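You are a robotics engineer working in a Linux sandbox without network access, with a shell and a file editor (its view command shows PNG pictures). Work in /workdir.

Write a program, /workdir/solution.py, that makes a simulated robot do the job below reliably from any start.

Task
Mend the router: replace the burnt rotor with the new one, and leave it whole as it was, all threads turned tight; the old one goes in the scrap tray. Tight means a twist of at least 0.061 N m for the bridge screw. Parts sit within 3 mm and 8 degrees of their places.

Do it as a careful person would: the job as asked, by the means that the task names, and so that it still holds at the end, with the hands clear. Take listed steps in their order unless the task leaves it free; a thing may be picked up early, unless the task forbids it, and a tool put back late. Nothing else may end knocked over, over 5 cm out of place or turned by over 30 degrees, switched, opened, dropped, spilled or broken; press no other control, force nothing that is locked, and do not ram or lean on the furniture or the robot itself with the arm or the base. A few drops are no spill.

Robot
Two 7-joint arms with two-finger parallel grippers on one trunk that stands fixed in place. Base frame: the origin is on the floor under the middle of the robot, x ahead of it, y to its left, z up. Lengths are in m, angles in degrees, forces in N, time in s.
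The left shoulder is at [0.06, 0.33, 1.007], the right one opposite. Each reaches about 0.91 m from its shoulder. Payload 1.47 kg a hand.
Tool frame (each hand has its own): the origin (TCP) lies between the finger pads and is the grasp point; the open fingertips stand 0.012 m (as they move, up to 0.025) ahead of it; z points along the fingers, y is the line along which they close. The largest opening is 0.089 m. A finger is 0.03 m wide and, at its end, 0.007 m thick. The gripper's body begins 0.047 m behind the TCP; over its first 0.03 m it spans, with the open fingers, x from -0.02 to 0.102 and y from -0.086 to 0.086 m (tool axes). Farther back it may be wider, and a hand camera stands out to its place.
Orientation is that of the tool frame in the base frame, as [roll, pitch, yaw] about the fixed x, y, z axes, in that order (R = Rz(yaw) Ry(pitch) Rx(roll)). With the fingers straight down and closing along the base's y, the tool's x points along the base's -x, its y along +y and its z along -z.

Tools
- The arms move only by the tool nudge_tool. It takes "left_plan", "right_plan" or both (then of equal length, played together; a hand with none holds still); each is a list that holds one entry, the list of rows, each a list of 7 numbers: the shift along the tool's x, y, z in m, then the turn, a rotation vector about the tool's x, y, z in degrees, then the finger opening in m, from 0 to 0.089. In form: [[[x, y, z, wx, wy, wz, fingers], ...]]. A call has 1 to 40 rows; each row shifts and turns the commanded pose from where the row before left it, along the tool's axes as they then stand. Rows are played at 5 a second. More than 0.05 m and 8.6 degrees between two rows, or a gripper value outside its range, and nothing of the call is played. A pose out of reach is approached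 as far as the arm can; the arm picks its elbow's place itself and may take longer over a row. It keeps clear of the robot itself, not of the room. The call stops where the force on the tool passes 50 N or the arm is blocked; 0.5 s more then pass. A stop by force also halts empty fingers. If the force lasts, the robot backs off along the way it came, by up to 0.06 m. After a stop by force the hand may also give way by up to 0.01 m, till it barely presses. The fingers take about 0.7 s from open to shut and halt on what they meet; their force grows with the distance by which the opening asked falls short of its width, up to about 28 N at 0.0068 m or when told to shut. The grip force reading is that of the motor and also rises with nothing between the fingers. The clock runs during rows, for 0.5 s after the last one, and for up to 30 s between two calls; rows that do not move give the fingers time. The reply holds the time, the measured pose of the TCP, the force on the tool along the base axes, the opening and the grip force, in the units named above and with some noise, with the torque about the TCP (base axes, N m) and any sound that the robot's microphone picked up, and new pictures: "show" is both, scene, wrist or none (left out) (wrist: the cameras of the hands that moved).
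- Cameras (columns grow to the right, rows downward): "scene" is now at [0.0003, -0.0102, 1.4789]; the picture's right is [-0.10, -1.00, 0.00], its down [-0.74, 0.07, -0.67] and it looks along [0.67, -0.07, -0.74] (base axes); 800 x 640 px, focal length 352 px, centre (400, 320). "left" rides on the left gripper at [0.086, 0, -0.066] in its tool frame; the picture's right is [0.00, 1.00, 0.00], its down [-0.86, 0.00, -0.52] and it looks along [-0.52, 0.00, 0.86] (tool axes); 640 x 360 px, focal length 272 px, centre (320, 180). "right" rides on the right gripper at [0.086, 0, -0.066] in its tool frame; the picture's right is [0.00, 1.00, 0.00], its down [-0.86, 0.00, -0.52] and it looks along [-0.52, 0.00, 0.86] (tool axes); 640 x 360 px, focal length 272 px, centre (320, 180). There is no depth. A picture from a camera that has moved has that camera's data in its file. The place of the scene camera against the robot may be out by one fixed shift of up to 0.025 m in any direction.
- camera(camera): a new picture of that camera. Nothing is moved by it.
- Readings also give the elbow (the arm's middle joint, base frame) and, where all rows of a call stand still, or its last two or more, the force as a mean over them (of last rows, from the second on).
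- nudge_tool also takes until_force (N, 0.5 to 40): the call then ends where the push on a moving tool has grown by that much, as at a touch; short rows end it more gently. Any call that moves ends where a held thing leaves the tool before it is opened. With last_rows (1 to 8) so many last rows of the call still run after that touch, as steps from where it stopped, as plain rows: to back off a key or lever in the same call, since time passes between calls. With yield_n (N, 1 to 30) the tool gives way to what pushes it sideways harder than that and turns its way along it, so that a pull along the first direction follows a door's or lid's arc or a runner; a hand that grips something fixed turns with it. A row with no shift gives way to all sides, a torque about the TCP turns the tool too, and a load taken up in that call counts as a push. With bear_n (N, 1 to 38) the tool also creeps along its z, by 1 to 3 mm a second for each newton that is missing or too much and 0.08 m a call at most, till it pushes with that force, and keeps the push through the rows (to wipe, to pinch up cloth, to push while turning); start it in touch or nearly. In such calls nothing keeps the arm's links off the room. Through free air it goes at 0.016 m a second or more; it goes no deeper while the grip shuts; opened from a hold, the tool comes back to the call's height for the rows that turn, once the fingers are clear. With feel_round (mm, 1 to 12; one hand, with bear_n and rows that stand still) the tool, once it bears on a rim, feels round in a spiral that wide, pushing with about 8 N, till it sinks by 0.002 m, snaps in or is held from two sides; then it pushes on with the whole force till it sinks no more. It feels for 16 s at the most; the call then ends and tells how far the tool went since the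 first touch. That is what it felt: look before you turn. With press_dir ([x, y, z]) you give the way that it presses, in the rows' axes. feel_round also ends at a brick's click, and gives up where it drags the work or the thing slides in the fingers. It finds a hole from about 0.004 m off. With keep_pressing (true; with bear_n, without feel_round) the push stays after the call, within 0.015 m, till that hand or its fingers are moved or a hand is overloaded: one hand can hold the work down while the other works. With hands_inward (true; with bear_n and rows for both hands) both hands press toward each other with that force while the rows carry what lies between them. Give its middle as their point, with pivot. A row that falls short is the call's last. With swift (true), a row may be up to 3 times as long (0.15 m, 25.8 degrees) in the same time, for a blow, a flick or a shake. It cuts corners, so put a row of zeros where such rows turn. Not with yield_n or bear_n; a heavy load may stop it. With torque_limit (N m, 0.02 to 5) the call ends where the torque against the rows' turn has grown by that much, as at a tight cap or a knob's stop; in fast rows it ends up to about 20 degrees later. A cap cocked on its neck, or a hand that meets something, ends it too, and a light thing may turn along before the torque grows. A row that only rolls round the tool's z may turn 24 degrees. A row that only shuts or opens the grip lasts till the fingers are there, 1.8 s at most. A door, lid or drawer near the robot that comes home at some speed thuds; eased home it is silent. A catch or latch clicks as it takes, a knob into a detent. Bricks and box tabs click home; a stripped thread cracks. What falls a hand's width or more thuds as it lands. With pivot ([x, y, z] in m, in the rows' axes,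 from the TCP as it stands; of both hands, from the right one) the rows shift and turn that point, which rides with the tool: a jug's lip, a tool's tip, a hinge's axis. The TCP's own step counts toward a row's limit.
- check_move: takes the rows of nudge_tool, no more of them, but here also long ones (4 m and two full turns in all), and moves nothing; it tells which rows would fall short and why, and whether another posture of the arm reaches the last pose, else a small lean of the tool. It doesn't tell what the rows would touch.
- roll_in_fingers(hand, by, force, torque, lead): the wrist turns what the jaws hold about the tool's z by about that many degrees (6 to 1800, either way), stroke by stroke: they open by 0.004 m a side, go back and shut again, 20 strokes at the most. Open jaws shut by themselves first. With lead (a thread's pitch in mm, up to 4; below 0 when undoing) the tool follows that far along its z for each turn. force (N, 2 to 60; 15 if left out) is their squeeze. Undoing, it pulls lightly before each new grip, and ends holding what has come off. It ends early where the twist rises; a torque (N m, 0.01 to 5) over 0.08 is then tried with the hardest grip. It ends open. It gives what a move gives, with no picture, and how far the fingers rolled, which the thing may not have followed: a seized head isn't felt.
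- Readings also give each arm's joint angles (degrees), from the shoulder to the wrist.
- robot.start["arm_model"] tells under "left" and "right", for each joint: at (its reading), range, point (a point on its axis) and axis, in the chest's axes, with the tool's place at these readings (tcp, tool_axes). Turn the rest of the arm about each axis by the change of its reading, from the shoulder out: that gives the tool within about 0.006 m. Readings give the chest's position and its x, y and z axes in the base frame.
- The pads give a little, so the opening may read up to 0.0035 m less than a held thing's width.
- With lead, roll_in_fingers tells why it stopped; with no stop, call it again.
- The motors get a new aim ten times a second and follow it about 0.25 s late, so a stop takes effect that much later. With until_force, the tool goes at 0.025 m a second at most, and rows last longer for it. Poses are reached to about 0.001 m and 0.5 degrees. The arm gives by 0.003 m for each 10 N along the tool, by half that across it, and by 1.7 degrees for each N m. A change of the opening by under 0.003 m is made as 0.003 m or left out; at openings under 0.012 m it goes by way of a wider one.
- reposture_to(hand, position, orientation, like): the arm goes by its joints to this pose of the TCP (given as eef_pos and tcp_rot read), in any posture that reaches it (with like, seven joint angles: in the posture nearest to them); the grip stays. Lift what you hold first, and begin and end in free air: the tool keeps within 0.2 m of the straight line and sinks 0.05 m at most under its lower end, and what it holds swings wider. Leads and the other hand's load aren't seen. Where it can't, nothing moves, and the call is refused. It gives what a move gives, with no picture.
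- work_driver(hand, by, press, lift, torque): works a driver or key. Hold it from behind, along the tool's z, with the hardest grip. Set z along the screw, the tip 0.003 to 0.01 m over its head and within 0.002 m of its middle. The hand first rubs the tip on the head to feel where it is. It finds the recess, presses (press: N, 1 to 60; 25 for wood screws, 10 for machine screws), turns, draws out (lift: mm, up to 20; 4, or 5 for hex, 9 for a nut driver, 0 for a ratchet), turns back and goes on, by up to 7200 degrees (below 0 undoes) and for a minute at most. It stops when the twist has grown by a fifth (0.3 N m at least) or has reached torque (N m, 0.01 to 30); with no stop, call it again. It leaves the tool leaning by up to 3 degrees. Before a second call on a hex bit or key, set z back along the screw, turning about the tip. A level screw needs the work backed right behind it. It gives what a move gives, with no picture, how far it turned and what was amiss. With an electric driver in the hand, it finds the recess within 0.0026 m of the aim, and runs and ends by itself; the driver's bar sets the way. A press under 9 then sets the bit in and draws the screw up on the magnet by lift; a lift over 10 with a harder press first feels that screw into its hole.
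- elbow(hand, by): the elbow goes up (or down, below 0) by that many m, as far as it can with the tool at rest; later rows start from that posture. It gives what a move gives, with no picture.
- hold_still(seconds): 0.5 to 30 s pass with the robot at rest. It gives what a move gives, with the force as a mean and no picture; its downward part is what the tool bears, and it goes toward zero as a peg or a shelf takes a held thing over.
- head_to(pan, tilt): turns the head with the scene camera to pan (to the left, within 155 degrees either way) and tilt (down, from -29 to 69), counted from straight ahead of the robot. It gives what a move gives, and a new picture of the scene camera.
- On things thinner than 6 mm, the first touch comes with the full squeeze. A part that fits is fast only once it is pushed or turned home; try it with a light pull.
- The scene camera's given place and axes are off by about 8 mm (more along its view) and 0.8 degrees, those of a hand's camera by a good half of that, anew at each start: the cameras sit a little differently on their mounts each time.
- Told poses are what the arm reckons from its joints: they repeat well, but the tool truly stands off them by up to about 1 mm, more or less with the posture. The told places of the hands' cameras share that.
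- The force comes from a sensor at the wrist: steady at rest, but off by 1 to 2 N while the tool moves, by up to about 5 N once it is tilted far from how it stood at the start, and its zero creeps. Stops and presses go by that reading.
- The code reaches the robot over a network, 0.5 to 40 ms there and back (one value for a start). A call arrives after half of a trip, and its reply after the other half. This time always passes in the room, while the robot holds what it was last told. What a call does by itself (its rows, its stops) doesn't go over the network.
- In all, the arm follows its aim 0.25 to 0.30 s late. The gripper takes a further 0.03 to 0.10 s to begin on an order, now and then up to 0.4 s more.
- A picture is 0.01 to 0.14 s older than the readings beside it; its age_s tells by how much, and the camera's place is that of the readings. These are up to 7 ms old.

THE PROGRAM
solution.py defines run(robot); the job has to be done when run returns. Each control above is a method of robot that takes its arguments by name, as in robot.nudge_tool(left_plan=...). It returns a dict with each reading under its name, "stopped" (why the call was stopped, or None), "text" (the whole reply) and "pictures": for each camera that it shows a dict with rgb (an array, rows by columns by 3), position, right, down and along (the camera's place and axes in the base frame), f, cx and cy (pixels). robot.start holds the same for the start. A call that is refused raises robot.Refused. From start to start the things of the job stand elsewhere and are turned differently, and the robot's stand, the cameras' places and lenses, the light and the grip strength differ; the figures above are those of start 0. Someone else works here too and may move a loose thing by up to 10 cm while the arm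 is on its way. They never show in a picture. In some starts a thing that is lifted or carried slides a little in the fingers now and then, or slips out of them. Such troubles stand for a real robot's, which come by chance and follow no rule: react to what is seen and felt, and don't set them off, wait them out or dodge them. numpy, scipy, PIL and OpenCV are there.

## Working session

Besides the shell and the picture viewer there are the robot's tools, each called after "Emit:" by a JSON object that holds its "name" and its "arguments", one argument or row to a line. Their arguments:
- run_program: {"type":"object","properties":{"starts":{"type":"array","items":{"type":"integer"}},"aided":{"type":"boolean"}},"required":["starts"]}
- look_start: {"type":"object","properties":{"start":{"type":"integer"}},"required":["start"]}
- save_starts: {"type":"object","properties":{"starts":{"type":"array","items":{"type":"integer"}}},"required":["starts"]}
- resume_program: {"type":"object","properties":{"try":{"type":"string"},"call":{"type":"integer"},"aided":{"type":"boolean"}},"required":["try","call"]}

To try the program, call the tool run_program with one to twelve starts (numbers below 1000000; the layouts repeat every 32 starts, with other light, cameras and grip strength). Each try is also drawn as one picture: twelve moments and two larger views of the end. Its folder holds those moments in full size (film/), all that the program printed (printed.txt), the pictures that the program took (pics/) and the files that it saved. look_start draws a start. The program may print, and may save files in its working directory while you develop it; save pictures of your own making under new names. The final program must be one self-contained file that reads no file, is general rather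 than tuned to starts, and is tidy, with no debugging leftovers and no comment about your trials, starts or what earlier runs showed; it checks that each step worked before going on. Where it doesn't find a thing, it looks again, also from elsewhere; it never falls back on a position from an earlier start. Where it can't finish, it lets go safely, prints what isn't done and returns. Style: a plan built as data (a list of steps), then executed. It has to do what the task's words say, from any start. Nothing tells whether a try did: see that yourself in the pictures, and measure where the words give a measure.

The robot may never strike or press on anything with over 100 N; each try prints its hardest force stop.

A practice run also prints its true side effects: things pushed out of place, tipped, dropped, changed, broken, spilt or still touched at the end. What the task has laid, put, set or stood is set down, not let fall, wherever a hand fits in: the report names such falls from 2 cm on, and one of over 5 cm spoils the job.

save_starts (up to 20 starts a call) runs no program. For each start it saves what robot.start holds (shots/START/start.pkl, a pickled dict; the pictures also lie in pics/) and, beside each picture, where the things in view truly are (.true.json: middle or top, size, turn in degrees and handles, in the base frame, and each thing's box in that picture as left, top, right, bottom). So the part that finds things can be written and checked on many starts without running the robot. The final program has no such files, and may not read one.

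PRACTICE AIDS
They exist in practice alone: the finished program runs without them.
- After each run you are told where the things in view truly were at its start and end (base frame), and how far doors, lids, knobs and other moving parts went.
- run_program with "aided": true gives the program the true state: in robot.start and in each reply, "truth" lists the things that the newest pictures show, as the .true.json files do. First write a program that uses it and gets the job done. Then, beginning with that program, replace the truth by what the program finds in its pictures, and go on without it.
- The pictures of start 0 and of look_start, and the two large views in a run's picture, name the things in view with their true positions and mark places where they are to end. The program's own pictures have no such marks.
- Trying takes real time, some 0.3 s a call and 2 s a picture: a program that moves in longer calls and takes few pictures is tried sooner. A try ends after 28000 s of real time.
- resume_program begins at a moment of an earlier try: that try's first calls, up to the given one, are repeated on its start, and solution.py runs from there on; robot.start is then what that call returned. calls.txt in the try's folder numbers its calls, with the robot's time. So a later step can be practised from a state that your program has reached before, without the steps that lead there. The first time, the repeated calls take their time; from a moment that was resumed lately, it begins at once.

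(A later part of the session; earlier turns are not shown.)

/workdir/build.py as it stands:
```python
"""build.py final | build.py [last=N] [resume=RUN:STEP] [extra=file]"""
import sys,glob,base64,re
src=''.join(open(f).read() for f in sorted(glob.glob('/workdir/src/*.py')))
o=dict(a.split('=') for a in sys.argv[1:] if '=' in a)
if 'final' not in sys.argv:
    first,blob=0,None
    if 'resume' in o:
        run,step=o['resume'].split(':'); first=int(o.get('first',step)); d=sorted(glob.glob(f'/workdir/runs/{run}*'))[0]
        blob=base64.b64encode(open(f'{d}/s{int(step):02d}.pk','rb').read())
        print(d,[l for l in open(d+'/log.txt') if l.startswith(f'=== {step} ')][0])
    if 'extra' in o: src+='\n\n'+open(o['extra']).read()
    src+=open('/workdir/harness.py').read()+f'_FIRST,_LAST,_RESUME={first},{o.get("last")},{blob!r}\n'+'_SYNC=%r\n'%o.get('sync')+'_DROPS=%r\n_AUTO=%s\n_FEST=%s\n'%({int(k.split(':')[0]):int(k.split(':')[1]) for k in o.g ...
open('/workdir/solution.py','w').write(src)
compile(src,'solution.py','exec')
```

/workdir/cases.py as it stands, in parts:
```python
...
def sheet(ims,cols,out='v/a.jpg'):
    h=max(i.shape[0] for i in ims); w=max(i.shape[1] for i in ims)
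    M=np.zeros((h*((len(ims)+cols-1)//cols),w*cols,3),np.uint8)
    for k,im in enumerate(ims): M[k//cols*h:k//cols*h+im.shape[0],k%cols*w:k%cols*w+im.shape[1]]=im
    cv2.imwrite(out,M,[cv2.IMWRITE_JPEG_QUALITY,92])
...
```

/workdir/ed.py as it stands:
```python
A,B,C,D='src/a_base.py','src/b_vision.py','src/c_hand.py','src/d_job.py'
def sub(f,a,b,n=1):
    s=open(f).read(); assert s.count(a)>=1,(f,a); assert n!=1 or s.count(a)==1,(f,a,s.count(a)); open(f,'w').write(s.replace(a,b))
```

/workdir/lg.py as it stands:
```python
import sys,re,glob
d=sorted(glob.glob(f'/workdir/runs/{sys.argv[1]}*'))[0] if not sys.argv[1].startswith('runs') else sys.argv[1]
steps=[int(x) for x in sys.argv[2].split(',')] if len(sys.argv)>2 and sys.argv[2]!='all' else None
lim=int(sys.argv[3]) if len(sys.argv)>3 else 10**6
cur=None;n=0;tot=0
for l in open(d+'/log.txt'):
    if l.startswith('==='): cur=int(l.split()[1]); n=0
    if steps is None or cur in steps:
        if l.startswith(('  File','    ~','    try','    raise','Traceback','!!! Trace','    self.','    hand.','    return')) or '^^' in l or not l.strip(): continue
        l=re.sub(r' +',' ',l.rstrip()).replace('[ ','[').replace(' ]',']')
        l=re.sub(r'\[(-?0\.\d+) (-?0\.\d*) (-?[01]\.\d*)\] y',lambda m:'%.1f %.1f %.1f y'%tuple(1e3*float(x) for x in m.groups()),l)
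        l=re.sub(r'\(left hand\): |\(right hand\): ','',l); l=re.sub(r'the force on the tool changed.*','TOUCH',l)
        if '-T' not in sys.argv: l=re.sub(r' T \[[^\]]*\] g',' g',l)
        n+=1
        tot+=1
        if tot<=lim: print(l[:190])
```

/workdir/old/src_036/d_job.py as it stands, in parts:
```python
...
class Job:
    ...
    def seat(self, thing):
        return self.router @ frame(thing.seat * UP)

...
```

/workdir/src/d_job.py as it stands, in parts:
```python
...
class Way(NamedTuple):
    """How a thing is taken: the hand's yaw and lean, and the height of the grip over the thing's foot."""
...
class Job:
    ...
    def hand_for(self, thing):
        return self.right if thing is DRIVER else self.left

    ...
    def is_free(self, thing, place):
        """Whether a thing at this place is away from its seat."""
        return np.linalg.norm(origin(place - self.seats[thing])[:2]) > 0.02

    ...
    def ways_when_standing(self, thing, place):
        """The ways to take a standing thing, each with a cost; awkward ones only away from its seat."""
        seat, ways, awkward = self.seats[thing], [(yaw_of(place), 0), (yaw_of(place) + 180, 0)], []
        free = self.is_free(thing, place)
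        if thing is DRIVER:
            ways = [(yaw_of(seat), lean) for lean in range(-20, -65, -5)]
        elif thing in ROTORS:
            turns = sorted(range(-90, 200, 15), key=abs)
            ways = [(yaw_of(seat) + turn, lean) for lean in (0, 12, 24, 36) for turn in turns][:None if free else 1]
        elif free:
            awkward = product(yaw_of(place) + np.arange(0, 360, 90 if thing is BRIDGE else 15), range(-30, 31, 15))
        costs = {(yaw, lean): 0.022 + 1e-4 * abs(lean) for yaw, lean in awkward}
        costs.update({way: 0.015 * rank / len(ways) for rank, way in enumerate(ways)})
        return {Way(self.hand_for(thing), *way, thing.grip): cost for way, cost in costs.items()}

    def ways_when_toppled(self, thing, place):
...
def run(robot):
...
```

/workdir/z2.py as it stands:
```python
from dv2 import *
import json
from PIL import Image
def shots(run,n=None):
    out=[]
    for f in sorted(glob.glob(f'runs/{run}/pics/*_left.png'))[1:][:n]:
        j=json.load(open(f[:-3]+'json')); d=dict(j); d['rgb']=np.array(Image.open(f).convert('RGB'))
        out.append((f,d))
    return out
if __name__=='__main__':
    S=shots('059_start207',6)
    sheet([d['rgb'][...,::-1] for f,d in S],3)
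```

```bash
cd /workdir && python lg.py 062_start201 19 42 | cut -c1-150; echo; python lg.py 062_start201 14 14 | cut -c1-150; echo; python lg.py 062_start207 10 200 | grep -v "picture\|evidence\|look_round\|find \|gather\|reposture" | cut -c1-150 | head -70
```

```text
=== 19 put the cap on (call 328, t 1134)
 329 1141.5 gather.move r n32 380.2 -150.6 1080.2 y0 l0 e [0.2 -0.6 0.2] F [0.8 0. 0.2] g 0.0422 J[44 -22 -12 120 -4 82 -147]
 330 1142.3 reposture r [0.3802 -0.1501 1.0799] J [48 -22 -15 120 -5 82 -145] E [0.03 -0.39 1.3]
 331 1144.4 reposture r [0.2594 -0.4403 1.1] J [-23 -48 -3 133 -2 95 -116] E [-0.11 -0.26 1.24]
 332 1146.5 reposture l [0.3799 0.1493 1.0799] J [49 -22 -15 120 -6 82 -145] E [0.03 0.39 1.3]
 333 1151.1 travel.move l n20 522.5 287.8 949.3 y99 l0 e [0.3 -0.1 -0.7] F [-1.1 -1.6 1.3] g 0.0859 J[28 0 -23 120 0 60 -76]
 picture p19_037.pkl
 335 1152.7 pick_up.move l n5 522.1 287.4 856.8 y99 l0 e [-0.1 -0.5 -0.] F [-0.7 -1.1 1.1] g 0.0859
 T router cap [(0.44, 0.251, 0.778, -80.0, 0)]
 picture p19_038.pkl
 find cap ('[441.04 251.25 739.95 | 0.00 0.00 2.44]', 'support 0.61') 0.2s
!!! Trouble('the cap has moved')
 337 1155.6 back_off.feel l n10 522.3 287.8 896.5 y99 l0 e [0.1 -0.1 -0.3] F [-1. -1.4 1.3] g 0.0859
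 338 1160.7 gather.move l n23 379.6 151.1 1080.1 y0 l0 e [-0.4 1.1 0.1] F [-0.6 -1.7 1.3] g 0.0859 J[48 -23 -15 120 -6 82 -145]
 339 1161.5 reposture l [0.3795 0.15 1.0805] J [48 -23 -15 120 -6 82 -145] E [0.03 0.39 1.3]
=== 19 put the cap on (call 339, t 1162)
 340 1170.1 travel.move l n40 440.6 251.9 949.8 y279 l0 e [-0.4 0.7 -0.2] F [-0.9 -1.6 1.4] g 0.0859 J[0 -14 11 134 3 60 108]
 341 1170.8 travel.move l n1 440.7 251.8 950.0 y279 l0 e [-0.3 0.6 0.] F [-0.8 -1.6 1.3] g 0.0859
 picture p19_039.pkl
 343 1172.5 pick_up.move l n5 440.7 251.8 856.3 y279 l0 e [-0.3 0.6 -0.3] F [-1. -1.2 1.4] g 0.0859
 picture p19_040.pkl
 345 1173.7 pick_up.move l n3 441.0 251.7 852.8 y279 l0 e [-0. 0.5 -0.8] F [-0.5 -1.1 1.5] g 0.0859
 346 1179.2 grasp.feel l n25 440.9 252.5 779.5 y279 l0 e [-0.1 1.3 -0.5] F [-0.5 -1.6 1.4] g 0.0859
 347 1181.0 grasp.fingers l n4 440.9 252.6 779.8 y279 l0 e [-0.1 1.4 -0.1] F [-0.7 -1.2 1.5] g 0.0661
 picture p19_041.pkl
 GRASP cap [-1.49 0.00 39.85 | 180.00 0.00 0.31] mount [-0.33 -0.03 1.29 | 0.00 -0.00 0.00]
 349 1184.4 lift.feel l n14 440.4 251.7 820.3 y279 l0 e [-0.6 0.5 0.3] F [-0.3 -0.9 1.5] g 0.0661
 T router cap [(0.44, 0.251, 0.818, -80.0, 0)]
 350 1188.5 travel.move l n18 647.7 46.9 931.9 y279 l-0 e [-1.5 1.6 -3.] F [-0.8 -1.2 0.9] g 0.0 J[18 40 14 66 -9 75 129] thud 17 the held thing left 
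 T router cap [(0.414, -0.024, 0.779, -50.0, 91)]
!!! Trouble('stopped in row 17 the held thing left the tool; the commanded pose is now the measured one')
 351 1189.8 back_off.fingers l n4 647.7 47.1 932.0 y279 l-1 e [0. 0.2 0.1] F [-0.3 -1.2 1.6] g 0.0 thud
 T router cap [(0.377, -0.288, 0.037, -38.0, 123)]
 352 1191.3 let_go.fingers l n4 647.7 47.1 932.0 y279 l-1 e [0. 0.2 0.1] F [-0.2 -1.2 1.5] g 0.008
 T router cap [(0.431, -0.132, 0.033, 81.0, 90)]
 353 1193.9 back_off.feel l n10 647.8 46.9 972.1 y279 l-1 e [0.1 0. 0.2] F [-0.9 -1.2 1.9] g 0.008
 T router cap [(0.449, -0.016, 0.033, -99.0, 90)]
 354 1202.4 gather.move l n40 400.1 142.1 1075.3 y0 l0 e [20.1 -7.9 -4.7] F [-0.4 -1. 1.4] g 0.008 J[1 -19 23 117 8 81 -138]
 T router cap [(0.45, -0.015, 0.033, -99.0, 90)]
 355 1203.7 gather.move l n4 379.8 150.1 1080.1 y0 l0 e [-0.2 0.1 0.1] F [-1. -1.3 1.5] g 0.008
 356 1205.3 reposture l [0.3796 0.1502 1.0801] J [49 -23 -16 120 -6 82 -144] E [0.03 0.39 1.3]
=== 19 put the cap on (call 356, t 1205)

=== 14 run the first screw in (call 215, t 610)
 216 611.1 reach_screw.move l n2 654.5 11.4 903.0 y99 l0 e [-0.1 0. -0.2] F [-0.4 -0.1 0.6] g 0.0
 217 612.7 reach_screw.move l n5 643.9 76.1 902.8 y99 l0 e [-0.4 -0.5 -0.4] F [-0.5 -0.6 0.9] g 0.0129
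 218 618.8 straddle.feel l n39 644.4 75.9 885.5 y99 l0 e [0.1 -0.7 9.3] F [-0.7 -0.3 1.2] g 0.0129 28 TOUCH
 219 619.7 straddle.move l n2 644.4 75.9 886.6 y99 l0 e [0.1 -0.7 0.1] F [-0.3 -0.5 0.5] g 0.0129
 220 621.3 straddle.fingers l n4 644.3 75.9 886.6 y99 l0 e [0. -0.7 0.1] F [-1.2 -0.5 0.4] g 0.008
 T bridge screw [(0.645, 0.067, 0.859, 176.0, 0), (0.652, 0.021, 0.859, 171.0, 0)]
 221 622.8 straddle.fingers l n4 644.3 75.9 886.6 y99 l0 e [0. -0.7 0.1] F [-0.4 -0.5 0.3] g 0.0129
 222 624.3 twirl.move l n5 639.6 74.6 887.0 y129 l0 e [0.1 0.1 0.2] F [-0.5 -0.7 0.4] g 0.0129
 223 634.3 run_screw_in.twirl l n40 639.9 74.8 886.7 y129 l0 e [0.4 0.3 -0.1] F [-0.8 -0.4 0.7] g 0.0133
 T bridge screw [(0.645, 0.067, 0.859, -68.0, 0), (0.652, 0.021, 0.859, 171.0, 0)]
 224 644.6 run_screw_in.twirl l n40 639.6 74.6 887.0 y129 l0 e [0.1 0.1 0.2] F [-0.5 -0.6 0.7] g 0.0129
 T bridge screw [(0.645, 0.067, 0.858, 49.0, 0), (0.652, 0.021, 0.859, 171.0, 0)]
 225 654.8 run_screw_in.twirl l n40 639.5 74.9 887.1 y129 l0 e [-0. 0.4 0.3] F [-0.4 -0.5 1.2] g 0.0129

=== 10 put the brush ring on (call 154, t 501)
 155 507.8 travel.move l n30 413.2 36.0 949.9 y99 l0 e [0.3 -1.2 -0.1] F [0. -0.2 0.2] g 0.0763 J[64 -1 -24 121 0 60 -41]
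 T bridge screw [(0.401, 0.181, 0.75, 175.0, 0), (0.408, 0.136, 0.75, 153.0, 0)]
 157 509.6 pick_up.move l n6 412.7 37.4 809.7 y99 l0 e [-0.2 0.2 0.2] F [0. -0.1 0.4] g 0.0763
 159 510.9 pick_up.move l n3 412.7 37.5 806.7 y99 l0 e [-0.2 0.3 0.2] F [0.2 -0.2 0.5] g 0.0763
 160 514.0 grasp.feel l n13 413.1 37.5 770.8 y99 l0 e [0.2 0.3 0.6] F [0.1 -0.3 0.1] g 0.0763
 161 515.8 grasp.fingers l n4 413.1 37.3 770.9 y99 l0 e [0.2 0.1 0.7] F [-0.3 0.2 2.7] g 0.0559
 T bridge screw [(0.408, 0.136, 0.75, 153.0, 0)]
 GRASP brush ring [0.19 0.00 31.15 | -0.00 -179.80 -0.00] mount [0.23 -0.31 -1.98 | 0.00 -0.00 0.00]
 163 519.2 lift.feel l n14 413.0 36.8 810.4 y99 l0 e [0.1 -0.4 0.1] F [0.2 -0.3 -0.3] g 0.0559
 T brush ring [(0.413, 0.037, 0.791, -81.0, 0)]
 164 520.9 travel.move l n11 468.6 60.3 906.3 y99 l0 e [-80.2 -33.3 -19.9] F [0.1 -0.2 0.3] g 0.0 J[62 9 -30 118 5 54 -52] thud 5 the held thing left 
 T brush ring [(0.465, 0.061, 0.752, -69.0, 2)]
!!! Trouble('stopped in row 5 the held thing left the tool; the commanded pose is now the measured one')
 165 522.2 back_off.fingers l n4 468.8 60.2 906.2 y99 l-0 e [0.2 -0.1 -0.1] F [0.1 -0.3 0.3] g 0.0
 T brush ring [(0.465, 0.061, 0.751, -68.0, 0)]
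 166 523.8 let_go.fingers l n4 468.8 60.2 906.2 y99 l-0 e [0.2 -0.1 -0.1] F [0.2 -0.3 0.5] g 0.008
 167 526.3 back_off.feel l n10 468.3 60.5 946.5 y99 l-0 e [-0.3 0.2 0.2] F [0.4 0. 0.3] g 0.008
=== 10 put the brush ring on (call 169, t 532)
 T bridge screw [(0.401, 0.181, 0.75, 175.0, 0), (0.408, 0.136, 0.75, 153.0, 0)]
 T bridge screw [(0.408, 0.136, 0.75, 153.0, 0)]
 LOCATED brush ring d 1 tilt 0 true (0.465, 0.061, 0.751, -68.0, 0)
 178 583.7 travel.move l n37 465.9 60.0 950.2 y6 l0 e [0.4 -0.3 0.2] F [0.3 0.1 0.1] g 0.0801 J[32 4 2 114 0 61 -140]
 T bridge screw [(0.401, 0.181, 0.75, 175.0, 0), (0.408, 0.136, 0.75, 153.0, 0)]
 180 585.5 pick_up.move l n6 465.4 60.0 809.7 y6 l0 e [-0.1 -0.3 0.2] F [0.2 0. 0.3] g 0.0801
 182 586.7 pick_up.move l n3 465.6 59.9 806.6 y6 l0 e [0.1 -0.4 0.1] F [0.4 0. 0.5] g 0.0801
 183 589.9 grasp.feel l n13 464.8 60.0 770.2 y6 l0 e [-0.7 -0.3 -0.] F [0.2 0.3 0.1] g 0.0801
 184 592.0 grasp.fingers l n4 466.2 59.4 773.3 y6 l0 e [0.7 -0.9 3.] F [0.9 0.1 6.2] g 0.0121
 T brush ring [(0.465, 0.06, 0.751, -84.0, 0)]
!!! Trouble('the fingers did not get the brush ring')
 185 594.0 let_go.fingers l n4 465.9 59.6 773.5 y6 l0 e [0.4 -0.7 3.2] F [0.2 0. 1.] g 0.0201
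 186 596.5 back_off.feel l n10 465.1 60.6 810.7 y6 l0 e [-0.4 0.3 0.4] F [0.2 -0.1 0.3] g 0.0201
=== 10 put the brush ring on (call 188, t 600)
 T bridge screw [(0.408, 0.136, 0.75, 153.0, 0)]
 T bridge screw [(0.401, 0.181, 0.75, 175.0, 0), (0.408, 0.136, 0.75, 153.0, 0)]
 T bridge screw [(0.408, 0.136, 0.75, 153.0, 0)]
 LOCATED brush ring d 0 tilt 0 true (0.465, 0.06, 0.751, -84.0, 0)
 197 648.4 travel.move l n17 457.8 59.4 950.4 y186 l-30 e [-0.3 0.5 0.4] F [0.1 -0.3 -0.4] g 0.0801 J[40 -8 0 136 -38 36 74]
 199 650.2 pick_up.move l n6 457.6 59.4 810.1 y186 l-30 e [-0.5 0.5 -0.] F [0.4 -0.3 -0.1] g 0.0801
 T bridge screw [(0.401, 0.181, 0.75, 175.0, 0)]
 201 651.5 pick_up.move l n3 457.7 59.4 807.3 y186 l-30 e [-0.4 0.5 0.2] F [0.3 -0.5 -0.2] g 0.0801
 202 654.6 grasp.feel l n13 458.1 58.7 770.8 y186 l-30 e [0. -0.2 -0.1] F [0.2 -0.6 0.1] g 0.0801
 203 656.8 grasp.fingers l n4 458.9 56.1 777.6 y186 l-30 e [0.8 -2.8 6.7] F [-0.1 -0.1 0.3] g 0.0121 4 the held thing left the tool; the comman
 T brush ring [(0.475, 0.057, 0.751, -87.0, 0)]
!!! Trouble('stopped in row 4 the held thing left the tool; the commanded pose is now the measured one')
 204 658.1 let_go.fingers l n4 458.9 55.8 777.7 y186 l-30 e [0. -0.3 0.1] F [0.5 -0.3 -0.2] g 0.0201
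 T brush ring [(0.474, 0.058, 0.751, -87.0, 0)]
 205 660.6 back_off.feel l n10 458.6 55.6 817.4 y186 l-30 e [-0.3 -0.5 -0.2] F [0.3 -0.4 -0.4] g 0.0201
=== 10 put the brush ring on (call 207, t 669)
 T bridge screw [(0.401, 0.181, 0.75, 175.0, 0), (0.408, 0.136, 0.75, 153.0, 0)]
 T bridge screw [(0.408, 0.136, 0.75, 153.0, 0)]
 T bridge screw [(0.401, 0.181, 0.75, 175.0, 0), (0.408, 0.136, 0.75, 153.0, 0)]
 T bridge screw [(0.408, 0.136, 0.75, 153.0, 0)]
 LOCATED brush ring d 1 tilt 0 true (0.474, 0.058, 0.751, -87.0, 0)
 216 720.4 travel.move l n36 467.8 55.7 949.9 y17 l30 e [-0. 0.7 -0.1] F [0.5 -0.4 -0.1] g 0.0801 J[37 -3 6 130 -38 44 -94]
 218 722.2 pick_up.move l n6 468.1 55.8 809.4 y17 l30 e [0.3 0.8 -0.7] F [0.3 -0.3 -0.3] g 0.0801
 220 723.4 pick_up.move l n3 467.8 55.6 806.8 y17 l30 e [-0. 0.6 -0.3] F [0.2 -0.5 0.] g 0.0801
 221 726.5 grasp.feel l n13 468.1 55.6 769.4 y17 l30 e [0.3 0.6 -1.5] F [0.2 -0.4 -0.1] g 0.0801
 222 728.3 grasp.fingers l n4 467.0 54.2 774.7 y17 l30 e [-0.8 -0.8 3.8] F [-4. 1.3 8.] g 0.0435
 T brush ring [(0.475, 0.052, 0.751, -85.0, 0)]
!!! Trouble('the fingers did not get the brush ring')
 223 730.3 let_go.fingers l n4 467.2 54.3 775.2 y17 l30 e [-0.6 -0.7 4.3] F [0.2 -1.1 2.] g 0.0512
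 T brush ring [(0.469, 0.066, 0.751, -83.0, 0)]
 224 732.9 back_off.feel l n10 467.8 55.0 810.7 y17 l30 e [-0. 0. -0.2] F [0.5 -0.4 -0.3] g 0.0512
 T brush ring [(0.47, 0.067, 0.751, -84.0, 0)]
=== 10 put the brush ring on (call 226, t 737)
 T bridge screw [(0.401, 0.181, 0.75, 175.0, 0), (0.408, 0.136, 0.75, 153.0, 0)]
 T bridge screw [(0.408, 0.136, 0.75, 153.0, 0)]
 LOCATED brush ring d 1 tilt 0 true (0.47, 0.067, 0.751, -84.0, 0)
 235 785.5 travel.move l n19 465.9 68.1 949.6 y156 l-15 e [-0.4 0.1 -0.4] F [0.1 -0.1 0.1] g 0.0792 J[42 -6 -8 131 -5 40 14]
```

```bash
cd /workdir && python - <<'E'
from ed import *
sub(D,'''        """The ways to take a standing thing, each with a cost; awkward ones only away from its seat."""
''','''        """The ways to take a standing thing, each with a cost; awkward ones, low down, only away from its seat."""
''')
sub(D,"        free = self.is_free(thing, place)\n","        hand, free = self.hand_for(thing), self.is_free(thing, place)\n")
sub(D,'''        costs = {(yaw, lean): 0.022 + 1e-4 * abs(lean) for yaw, lean in awkward}
        costs.update({way: 0.015 * rank / len(ways) for rank, way in enumerate(ways)})
        return {Way(self.hand_for(thing), *way, thing.grip): cost for way, cost in costs.items()}
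''','''        costs = {Way(hand, *way, thing.grip): 0.015 * rank / len(ways) for rank, way in enumerate(ways)}
        costs.update({Way(hand, yaw, lean, thing.grip - 0.004): 0.022 + 1e-4 * abs(lean) for yaw, lean in awkward})
        return costs
''')
E
awk 'length>120{print FILENAME": "FNR}' src/*.py; python build.py resume=062_start207:10 sync='brush ring' last=11
```

```text
/workdir/runs/062_start207 === 10 put the brush ring on (call 154, t 501)
```

Emit:
{"name": "resume_program", "arguments": {
  "try": "062_start207",
  "call": 169,
  "aided": true
}}

```text
start 207: the program ran to its end; ended at 724 s after 64 calls; force stops 0; side effects: none; picture: runs/063_start207/film.png
truly, at the start (base frame, m): new rotor middle [0.48, 0.246, 0.8], turned 160.0 degrees; router cap middle [0.549, 0.094, 0.856], turned -81.0 degrees; scrap tray inside top [0.463, -0.138, 0.744], turned -50.0 degrees; hex screwdriver middle [0.632, -0.115, 0.808], turned -81.0 degrees; scrap tray middle [0.463, -0.138, 0.754], turned -50.0 degrees
truly, at the end (base frame, m): new rotor middle [0.549, 0.094, 0.81], turned -20.0 degrees; brush ring middle [0.549, 0.094, 0.835], turned 99.0 degrees; bearing bridge middle [0.405, 0.158, 0.751], turned -81.0 degrees; bridge screw middle [0.401, 0.181, 0.75], turned 175.0 degrees; bridge screw middle [0.408, 0.136, 0.75], turned 153.0 degrees; router cap middle [0.416, 0.373, 0.778], turned -81.0 degrees; burnt rotor middle [0.462, -0.131, 0.761], turned 40.0 degrees; scrap tray inside top [0.464, -0.138, 0.744], turned -50.0 degrees; hex screwdriver middle [0.632, -0.115, 0.808], turned -81.0 degrees; scrap tray middle [0.464, -0.138, 0.754], turned -50.0 degrees; leaflet middle [0.84, 0.125, 0.873], turned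 -85.0 degrees
! 10 t603 stopped in row 31 (left hand): the held thing left the tool; the comma
The router is mended.
end: t 724.3 calls 218 pictures 21
```

```bash
cd /workdir; python build.py final; d=$(ls runs | tail -1); echo $d; python lg.py $d 10 200 | grep -v "picture\|evidence\|look_round\|find \|gather\|reposture\|bridge screw" | cut -c1-150 | head -50
```

```text
063_start207
=== 10 put the brush ring on (call 154, t 0)
 T brush ring [(0.465, 0.061, 0.751, -68.0, 0)]
 T bearing bridge [(0.405, 0.158, 0.751, -81.0, 0)]
 T burnt rotor [(0.462, -0.131, 0.761, 40.0, 90)]
 LOCATED brush ring d 1 tilt 0 true (0.465, 0.061, 0.751, -68.0, 0)
 163 584.0 travel.move l n38 465.7 59.7 950.5 y6 l0 e [0.3 -0.5 0.5] F [0.3 0. 0.3] g 0.0801 J[29 4 5 114 0 61 -140]
 165 585.9 pick_up.move l n6 465.0 59.7 805.9 y6 l0 e [-0.4 -0.5 -0.] F [0.3 -0.2 0.1] g 0.0801
 167 587.1 pick_up.move l n3 465.3 59.3 802.8 y6 l0 e [-0.1 -0.9 -0.1] F [0.5 -0.1 0.3] g 0.0801
 168 590.3 grasp.feel l n13 464.8 60.2 766.6 y6 l0 e [-0.6 0. -0.1] F [0.1 -0.4 0.6] g 0.0801
 169 591.8 grasp.fingers l n4 465.1 59.4 766.5 y6 l0 e [-0.3 -0.8 -0.2] F [0. -0.1 0.] g 0.058
 T brush ring [(0.465, 0.06, 0.751, -68.0, 1)]
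 GRASP brush ring [-0.52 0.00 26.75 | 142.66 109.47 0.37] mount [-0.48 -0.48 -1.16 | 0.00 -0.00 0.00]
 171 595.2 lift.feel l n14 464.5 59.3 806.7 y6 l0 e [-0.9 -0.9 -0.] F [0.5 -0.3 -0.4] g 0.058
 T brush ring [(0.465, 0.06, 0.791, -68.0, 1)]
 172 602.7 travel.move l n40 435.2 175.6 815.0 y279 l-0 e [22.4 -86.3 13.2] F [0.4 0. 0.4] g 0.0 J[33 3 -11 142 1 35 3] 31 the held thing left the too
 T brush ring [(0.446, 0.176, 0.752, 67.0, 0)]
!!! Trouble('stopped in row 31 the held thing left the tool; the commanded pose is now the measured one')
 173 604.0 back_off.fingers l n4 435.3 175.4 815.5 y162 l-0 e [0.1 -0.2 0.5] F [0.2 -0.3 0.2] g 0.0
 T brush ring [(0.446, 0.177, 0.751, 67.0, 0)]
 174 605.6 let_go.fingers l n4 435.3 175.4 815.5 y162 l-0 e [0.1 -0.2 0.5] F [0.3 -0.1 0.1] g 0.008
 175 608.1 back_off.feel l n10 435.1 175.4 855.0 y162 l-0 e [-0.1 -0.2 0.] F [0.2 -0.2 0.2] g 0.008
=== 10 put the brush ring on (call 177, t 615)
 LOCATED brush ring d 1 tilt 0 true (0.446, 0.177, 0.751, 67.0, 0)
 186 662.7 travel.move l n16 446.3 176.5 949.8 y187 l0 e [-0.1 0.3 -0.2] F [0.1 0. 0.1] g 0.0796 J[16 -9 6 130 1 60 28]
 188 664.5 pick_up.move l n6 446.5 176.1 805.3 y187 l0 e [0.1 -0.1 -0.6] F [0.1 -0.2 0.2] g 0.0796
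 190 665.7 pick_up.move l n3 446.6 176.2 802.1 y187 l0 e [0.2 0. -0.8] F [0.2 -0.1 0.3] g 0.0796
 191 668.9 grasp.feel l n13 446.4 176.2 766.6 y187 l0 e [-0. 0. -0.1] F [0.3 -0.2 0.1] g 0.0796
 192 670.8 grasp.fingers l n4 446.4 176.2 766.7 y187 l0 e [-0. 0. -0.] F [0.2 -0.1 0.] g 0.058
 GRASP brush ring [0.14 0.00 26.95 | 155.80 -89.95 -0.27] mount [0.35 -0.62 -1.30 | 0.00 -0.00 0.00]
 194 674.2 lift.feel l n14 446.4 176.3 806.4 y187 l0 e [-0. 0.1 -0.3] F [0.2 0.3 -0.3] g 0.058
 T brush ring [(0.446, 0.177, 0.791, 67.0, 0)]
 195 679.3 travel.move l n20 412.7 261.6 802.0 y279 l0 e [-0.2 0.1 0.] F [0.1 -0.1 -0.3] g 0.058 J[11 -2 0 152 0 31 109]
 T brush ring [(0.412, 0.262, 0.786, 158.0, 0)]
 support look_in_hand 0.53
 support look_in_hand 0.47
 HELD brush ring change [-0.03 0.05 -0.83 | -0.79 -0.46 -0.00]
 197 680.4 put_down.move l n2 413.0 261.4 791.8 y279 l0 e [0.1 -0.1 0.1] F [0.2 -0.1 -0.1] g 0.058
 T brush ring [(0.412, 0.262, 0.776, 158.0, 0)]
 198 684.9 put_down.feel l n24 413.0 261.5 766.8 y279 l0 e [0.1 0. 10.1] F [0.3 0.1 0.2] g 0.058 20 TOUCH
 T brush ring [(0.413, 0.262, 0.751, 158.0, 0)]
 199 686.4 let_go.fingers l n4 413.0 261.5 766.8 y279 l0 e [0.1 0. 0.] F [0.1 -0.1 0.] g 0.0757
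 200 688.0 release.move l n5 412.6 261.6 816.6 y279 l0 e [-0.3 0.1 -0.2] F [-0.1 -0.1 0.1] g 0.0757
 support release 0.62
 202 692.9 travel.move l n21 412.9 261.8 949.6 y159 l0 e [-0.1 0.3 -0.4] F [0.1 0.1 0.1] g 0.0757 J[28 -21 -16 140 -7 60 -4]
 204 694.7 pick_up.move l n6 412.6 262.0 809.4 y159 l0 e [-0.4 0.5 -0.] F [0.2 -0.2 0.3] g 0.0757
 206 696.0 pick_up.move l n3 413.0 261.7 806.2 y159 l0 e [-0. 0.2 -0.2] F [0.3 -0.1 0.1] g 0.0757
 207 699.1 grasp.feel l n13 413.1 261.9 770.4 y159 l0 e [0.1 0.4 0.1] F [0.5 -0.1 0.5] g 0.0757
 208 700.9 grasp.fingers l n4 413.0 261.9 770.4 y159 l0 e [-0. 0.4 0.1] F [0.2 -0.3 0.4] g 0.0559
 GRASP brush ring [0.19 0.00 30.65 | 0.00 180.00 0.00] mount [0.69 -0.47 -2.10 | 0.00 -0.00 0.00]
 210 704.3 lift.feel l n14 413.2 261.8 810.4 y159 l0 e [0.2 0.3 0.1] F [0.3 -0.1 -0.5] g 0.0559
```

```bash
cd /workdir && cp solution.py old/final_064.py && rm -rf old/src_064 && cp -r src old/src_064 && grep -c "harness\|truth\|pickle" solution.py; tail -12 solution.py
```

```text
0


def run(robot):
    job = Job(robot)
    for number, (name, *step) in enumerate(PLAN):
        trouble = attempt(job, *step)
        if trouble:
            attempt(job, Job.give_up)
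            print(f'Could not {name}: {trouble}.')
            print('Not done:', '; '.join(entry[0] for entry in PLAN[number:]))
            return
    print('The router is mended.')
```

Emit:
{"name": "run_program", "arguments": {
  "starts": [212,213,214,215,216,217,218,219,220,221,222,223]
}}

```text
start 212: the program ran to its end; ended at 1095 s after 343 calls; force stops 0; side effects: none; picture: runs/064_start212/film.png
truly, at the start (base frame, m): new rotor middle [0.503, 0.125, 0.8], turned -173.0 degrees; router cap middle [0.549, -0.006, 0.856], turned -81.0 degrees; scrap tray inside top [0.473, -0.278, 0.744], turned -89.0 degrees; scrap tray middle [0.473, -0.278, 0.754], turned -89.0 degrees; hex screwdriver middle [0.632, -0.216, 0.808], turned -81.0 degrees
truly, at the end (base frame, m): router cap middle [0.549, -0.006, 0.857], turned -81.0 degrees; burnt rotor middle [0.477, -0.271, 0.761], turned 2.0 degrees; scrap tray inside top [0.473, -0.278, 0.744], turned -89.0 degrees; scrap tray middle [0.473, -0.278, 0.754], turned -89.0 degrees
The router is mended.

start 213: the program ran to its end; ended at 1187 s after 380 calls; force stops 0; side effects: none; picture: runs/064_start213/film.png
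truly, at the start (base frame, m): new rotor middle [0.509, -0.047, 0.8], turned 51.0 degrees; router cap middle [0.549, 0.044, 0.856], turned -81.0 degrees; scrap tray inside top [0.478, -0.267, 0.744], turned -95.0 degrees; scrap tray middle [0.478, -0.267, 0.754], turned -95.0 degrees; hex screwdriver middle [0.632, -0.166, 0.808], turned -81.0 degrees
truly, at the end (base frame, m): router cap middle [0.549, 0.044, 0.856], turned -126.0 degrees; burnt rotor middle [0.476, -0.261, 0.761], turned 175.0 degrees; scrap tray inside top [0.478, -0.267, 0.744], turned -95.0 degrees; scrap tray middle [0.478, -0.267, 0.754], turned -95.0 degrees
The router is mended.

start 214: the program ran to its end; ended at 1215 s after 428 calls; force stops 0; side effects: none; picture: runs/064_start214/film.png
truly, at the start (base frame, m): new rotor middle [0.64, -0.047, 0.8], turned 1.0 degrees; router cap middle [0.548, -0.056, 0.856], turned -81.0 degrees; scrap tray inside top [0.458, -0.229, 0.744], turned -103.0 degrees; scrap tray middle [0.458, -0.229, 0.754], turned -103.0 degrees; hex screwdriver middle [0.632, -0.266, 0.808], turned -81.0 degrees
truly, at the end (base frame, m): router cap middle [0.549, -0.056, 0.857], turned -81.0 degrees; burnt rotor middle [0.457, -0.223, 0.761], turned 167.0 degrees; scrap tray inside top [0.458, -0.229, 0.744], turned -103.0 degrees
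The router is mended.

start 215: the program ran to its end; ended at 1101 s after 341 calls; force stops 0; side effects: none; picture: runs/064_start215/film.png
truly, at the start (base frame, m): new rotor middle [0.49, 0.07, 0.8], turned 67.0 degrees; router cap middle [0.649, 0.044, 0.856], turned -81.0 degrees; scrap tray inside top [0.588, -0.2, 0.744], turned -71.0 degrees; scrap tray middle [0.588, -0.2, 0.754], turned -71.0 degrees; hex screwdriver middle [0.732, -0.166, 0.808], turned -81.0 degrees
truly, at the end (base frame, m): router cap middle [0.649, 0.044, 0.856], turned -81.0 degrees; burnt rotor middle [0.59, -0.191, 0.761], turned 19.0 degrees; scrap tray inside top [0.588, -0.2, 0.744], turned -71.0 degrees
The router is mended.

start 216: the program ran to its end; ended at 1310 s after 459 calls; force stops 0; side effects: none; picture: runs/064_start216/film.png
truly, at the start (base frame, m): new rotor middle [0.55, 0.211, 0.8], turned 84.0 degrees; router cap middle [0.599, 0.044, 0.856], turned -81.0 degrees; scrap tray inside top [0.498, -0.171, 0.744], turned -43.0 degrees
truly, at the end (base frame, m): router cap middle [0.598, 0.044, 0.857], turned -81.0 degrees; burnt rotor middle [0.497, -0.169, 0.761], turned -132.0 degrees; scrap tray inside top [0.498, -0.171, 0.744], turned -43.0 degrees
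The router is mended.

start 217: the program ran to its end; ended at 1162 s after 356 calls; force stops 0; side effects: none; picture: runs/064_start217/film.png
truly, at the start (base frame, m): new rotor middle [0.49, 0.078, 0.8], turned -20.0 degrees; router cap middle [0.599, -0.006, 0.856], turned -81.0 degrees; scrap tray inside top [0.529, -0.202, 0.744], turned -114.0 degrees; scrap tray middle [0.529, -0.202, 0.754], turned -114.0 degrees
truly, at the end (base frame, m): router cap middle [0.599, -0.006, 0.856], turned -81.0 degrees; burnt rotor middle [0.527, -0.197, 0.761], turned 156.0 degrees; scrap tray inside top [0.529, -0.202, 0.744], turned -114.0 degrees
The router is mended.

start 218: the program ran to its end; ended at 1215 s after 386 calls; force stops 0; side effects: none; picture: runs/064_start218/film.png
truly, at the start (base frame, m): new rotor middle [0.631, 0.364, 0.8], turned 81.0 degrees; router cap middle [0.549, 0.144, 0.856], turned -81.0 degrees; scrap tray inside top [0.445, -0.061, 0.744], turned -94.0 degrees; hex screwdriver middle [0.632, -0.065, 0.808], turned -81.0 degrees; scrap tray middle [0.445, -0.061, 0.754], turned -94.0 degrees
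truly, at the end (base frame, m): router cap middle [0.549, 0.144, 0.856], turned -81.0 degrees; burnt rotor middle [0.446, -0.07, 0.761], turned -4.0 degrees; scrap tray inside top [0.445, -0.061, 0.744], turned -94.0 degrees
The router is mended.

start 219: the program ran to its end; ended at 1100 s after 339 calls; force stops 0; side effects: none; picture: runs/064_start219/film.png
truly, at the start (base frame, m): new rotor middle [0.505, 0.153, 0.8], turned -17.0 degrees; router cap middle [0.649, 0.044, 0.856], turned -81.0 degrees; scrap tray inside top [0.501, -0.116, 0.744], turned -71.0 degrees; scrap tray middle [0.501, -0.116, 0.754], turned -71.0 degrees; hex screwdriver middle [0.732, -0.166, 0.808], turned -81.0 degrees
truly, at the end (base frame, m): router cap middle [0.649, 0.044, 0.857], turned -81.0 degrees; burnt rotor middle [0.501, -0.108, 0.761], turned 19.0 degrees; scrap tray inside top [0.501, -0.116, 0.744], turned -71.0 degrees
The router is mended.

start 220: the program ran to its end; ended at 1343 s after 413 calls; force stops 0; side effects: none; picture: runs/064_start220/film.png
truly, at the start (base frame, m): new rotor middle [0.747, 0.081, 0.8], turned -144.0 degrees; router cap middle [0.649, 0.044, 0.856], turned -81.0 degrees; scrap tray inside top [0.588, -0.174, 0.744], turned -93.0 degrees
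truly, at the end (base frame, m): router cap middle [0.649, 0.044, 0.856], turned 114.0 degrees; burnt rotor middle [0.586, -0.169, 0.761], turned 177.0 degrees; scrap tray inside top [0.588, -0.175, 0.744], turned -93.0 degrees
The router is mended.

start 221: the program ran to its end; ended at 1115 s after 362 calls; force stops 0; side effects: none; picture: runs/064_start221/film.png
truly, at the start (base frame, m): new rotor middle [0.383, 0.048, 0.8], turned 15.0 degrees; router cap middle [0.549, -0.006, 0.856], turned -81.0 degrees; scrap tray inside top [0.461, -0.244, 0.744], turned -95.0 degrees; hex screwdriver middle [0.632, -0.216, 0.808], turned -81.0 degrees; scrap tray middle [0.461, -0.244, 0.754], turned -95.0 degrees
truly, at the end (base frame, m): router cap middle [0.549, -0.006, 0.856], turned -81.0 degrees; burnt rotor middle [0.463, -0.238, 0.762], turned -5.0 degrees; scrap tray inside top [0.461, -0.244, 0.744], turned -95.0 degrees
The router is mended.

start 222: the program ran to its end; ended at 1124 s after 352 calls; force stops 0; side effects: none; picture: runs/064_start222/film.png
truly, at the start (base frame, m): new rotor middle [0.726, 0.05, 0.8], turned -106.0 degrees; router cap middle [0.649, 0.044, 0.856], turned -81.0 degrees; scrap tray inside top [0.542, -0.228, 0.744], turned -63.0 degrees; scrap tray middle [0.542, -0.228, 0.754], turned -63.0 degrees
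truly, at the end (base frame, m): router cap middle [0.649, 0.044, 0.856], turned -81.0 degrees; burnt rotor middle [0.542, -0.223, 0.762], turned 27.0 degrees; scrap tray inside top [0.542, -0.228, 0.744], turned -63.0 degrees
The router is mended.

start 223: the program ran to its end; ended at 1158 s after 380 calls; force stops 0; side effects: none; picture: runs/064_start223/film.png
truly, at the start (base frame, m): new rotor middle [0.507, 0.116, 0.8], turned -9.0 degrees; router cap middle [0.649, 0.094, 0.856], turned -81.0 degrees; scrap tray inside top [0.52, -0.081, 0.744], turned -70.0 degrees; scrap tray middle [0.52, -0.081, 0.754], turned -70.0 degrees
truly, at the end (base frame, m): router cap middle [0.649, 0.094, 0.856], turned -81.0 degrees; burnt rotor middle [0.522, -0.074, 0.761], turned 20.0 degrees; scrap tray inside top [0.52, -0.081, 0.744], turned -70.0 degrees
The router is mended.
```

```bash
cd /workdir && for s in 212 213 214 215 216 217 218 219 220 221 222 223; do d=runs/064_start$s; echo "$s pics L $(ls $d/pics/*_left.png | wc -l) R $(ls $d/pics/*_right.png | wc -l) repostures $(grep -c reposture $d/calls.txt) cam-times: $(grep camera $d/calls.txt | awk '{printf "%d ", $2}')"; done
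cat > z7.py <<'E'
from z2 import *
import sys
def row(run,n0,n1):
    S=shots(run); T=[l.split()[1] for l in open(f'runs/{run}/calls.txt') if 'camera' in l]
    out=[]
    for f,d in S[n0:n1]:
        im=cv2.resize(d['rgb'][...,::-1],(400,225),interpolation=cv2.INTER_AREA); cv2.putText(im,run[-3:]+' '+f[-12:-9],(3,14),0,0.5,(0,255,255),1); out.append(im)
    return out
ims=[]
for a in sys.argv[1:]:
    s,n0,n1=a.split(':'); ims+=row('064_start'+s,int(n0) if n0 else None,int(n1) if n1 else None)
sheet(ims,5)
E
python z7.py 213:-15: 220:-20:
```

```text
212 pics L 42 R 2 repostures 10 cam-times: 7 9 14 18 21 25 48 58 67 366 373 381 390 397 406 416 425 431 452 457 459 466 470 479 485 507 514 516 522 528 543 545 547 553 560 571 1019 1035 1037 1046 1053 1074 
213 pics L 44 R 2 repostures 12 cam-times: 7 9 15 19 22 26 49 58 67 368 375 384 393 400 409 419 426 432 454 459 461 468 472 481 506 513 515 521 527 543 545 547 553 560 572 1068 1085 1087 1105 1124 1126 1135 1144 1165 
214 pics L 67 R 2 repostures 11 cam-times: 7 9 14 18 22 26 48 58 67 370 377 385 395 401 410 420 427 432 453 459 461 468 472 477 483 486 490 493 496 508 512 517 522 528 533 539 552 563 568 571 576 579 582 586 589 592 596 599 602 606 629 632 634 640 646 662 664 666 672 679 691 1137 1154 1156 1164 1172 1193 
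215 pics L 41 R 2 repostures 10 cam-times: 7 10 15 19 23 27 50 60 68 369 376 385 394 401 410 420 426 432 454 459 460 468 471 480 506 512 514 520 527 542 544 546 552 559 570 1025 1042 1043 1052 1060 1079 
216 pics L 43 R 2 repostures 16 cam-times: 6 8 14 18 21 25 48 57 66 362 369 377 386 393 402 412 418 423 444 450 451 459 462 471 477 480 502 509 510 516 523 538 540 542 548 554 566 1236 1252 1254 1262 1270 1289 
217 pics L 43 R 2 repostures 11 cam-times: 6 9 14 18 22 25 49 58 67 366 372 381 389 410 414 418 422 464 470 475 496 502 503 511 514 523 548 555 557 563 570 585 588 589 596 602 614 1086 1103 1104 1113 1121 1140 
218 pics L 49 R 2 repostures 12 cam-times: 7 9 15 19 22 26 48 58 66 365 372 380 389 396 405 415 426 454 467 488 498 499 507 510 521 545 552 554 560 578 582 585 589 625 627 633 639 654 656 658 664 671 683 1141 1158 1160 1168 1176 1195 
219 pics L 41 R 2 repostures 10 cam-times: 7 9 15 19 22 26 49 59 68 369 376 384 393 402 411 422 430 436 456 461 463 470 474 483 508 515 517 524 532 547 549 551 557 563 575 1021 1038 1040 1049 1057 1078 
220 pics L 62 R 2 repostures 12 cam-times: 6 9 14 18 22 25 49 58 67 367 374 382 391 398 407 417 426 431 453 462 464 471 475 478 503 509 511 517 524 539 541 543 549 556 568 1023 1040 1042 1050 1071 1075 1078 1082 1122 1126 1129 1133 1175 1186 1195 1199 1200 1209 1236 1240 1244 1247 1281 1283 1291 1301 1320 
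221 pics L 45 R 2 repostures 10 cam-times: 7 10 15 19 22 26 49 59 67 365 372 381 390 397 405 415 424 430 451 456 457 465 468 472 478 502 504 506 512 519 524 536 539 540 547 553 559 561 571 1040 1056 1058 1066 1074 1094 
222 pics L 41 R 2 repostures 10 cam-times: 6 8 14 18 21 25 49 58 67 366 373 382 391 398 406 417 423 430 451 459 461 468 472 485 510 517 519 525 532 547 549 551 557 564 576 1047 1064 1066 1074 1082 1101 
223 pics L 46 R 2 repostures 10 cam-times: 6 9 14 18 22 26 49 59 67 368 375 384 393 401 410 421 430 435 457 462 463 471 474 483 489 493 496 499 502 526 533 535 541 548 563 566 568 574 580 593 1080 1097 1099 1108 1115 1136 
```

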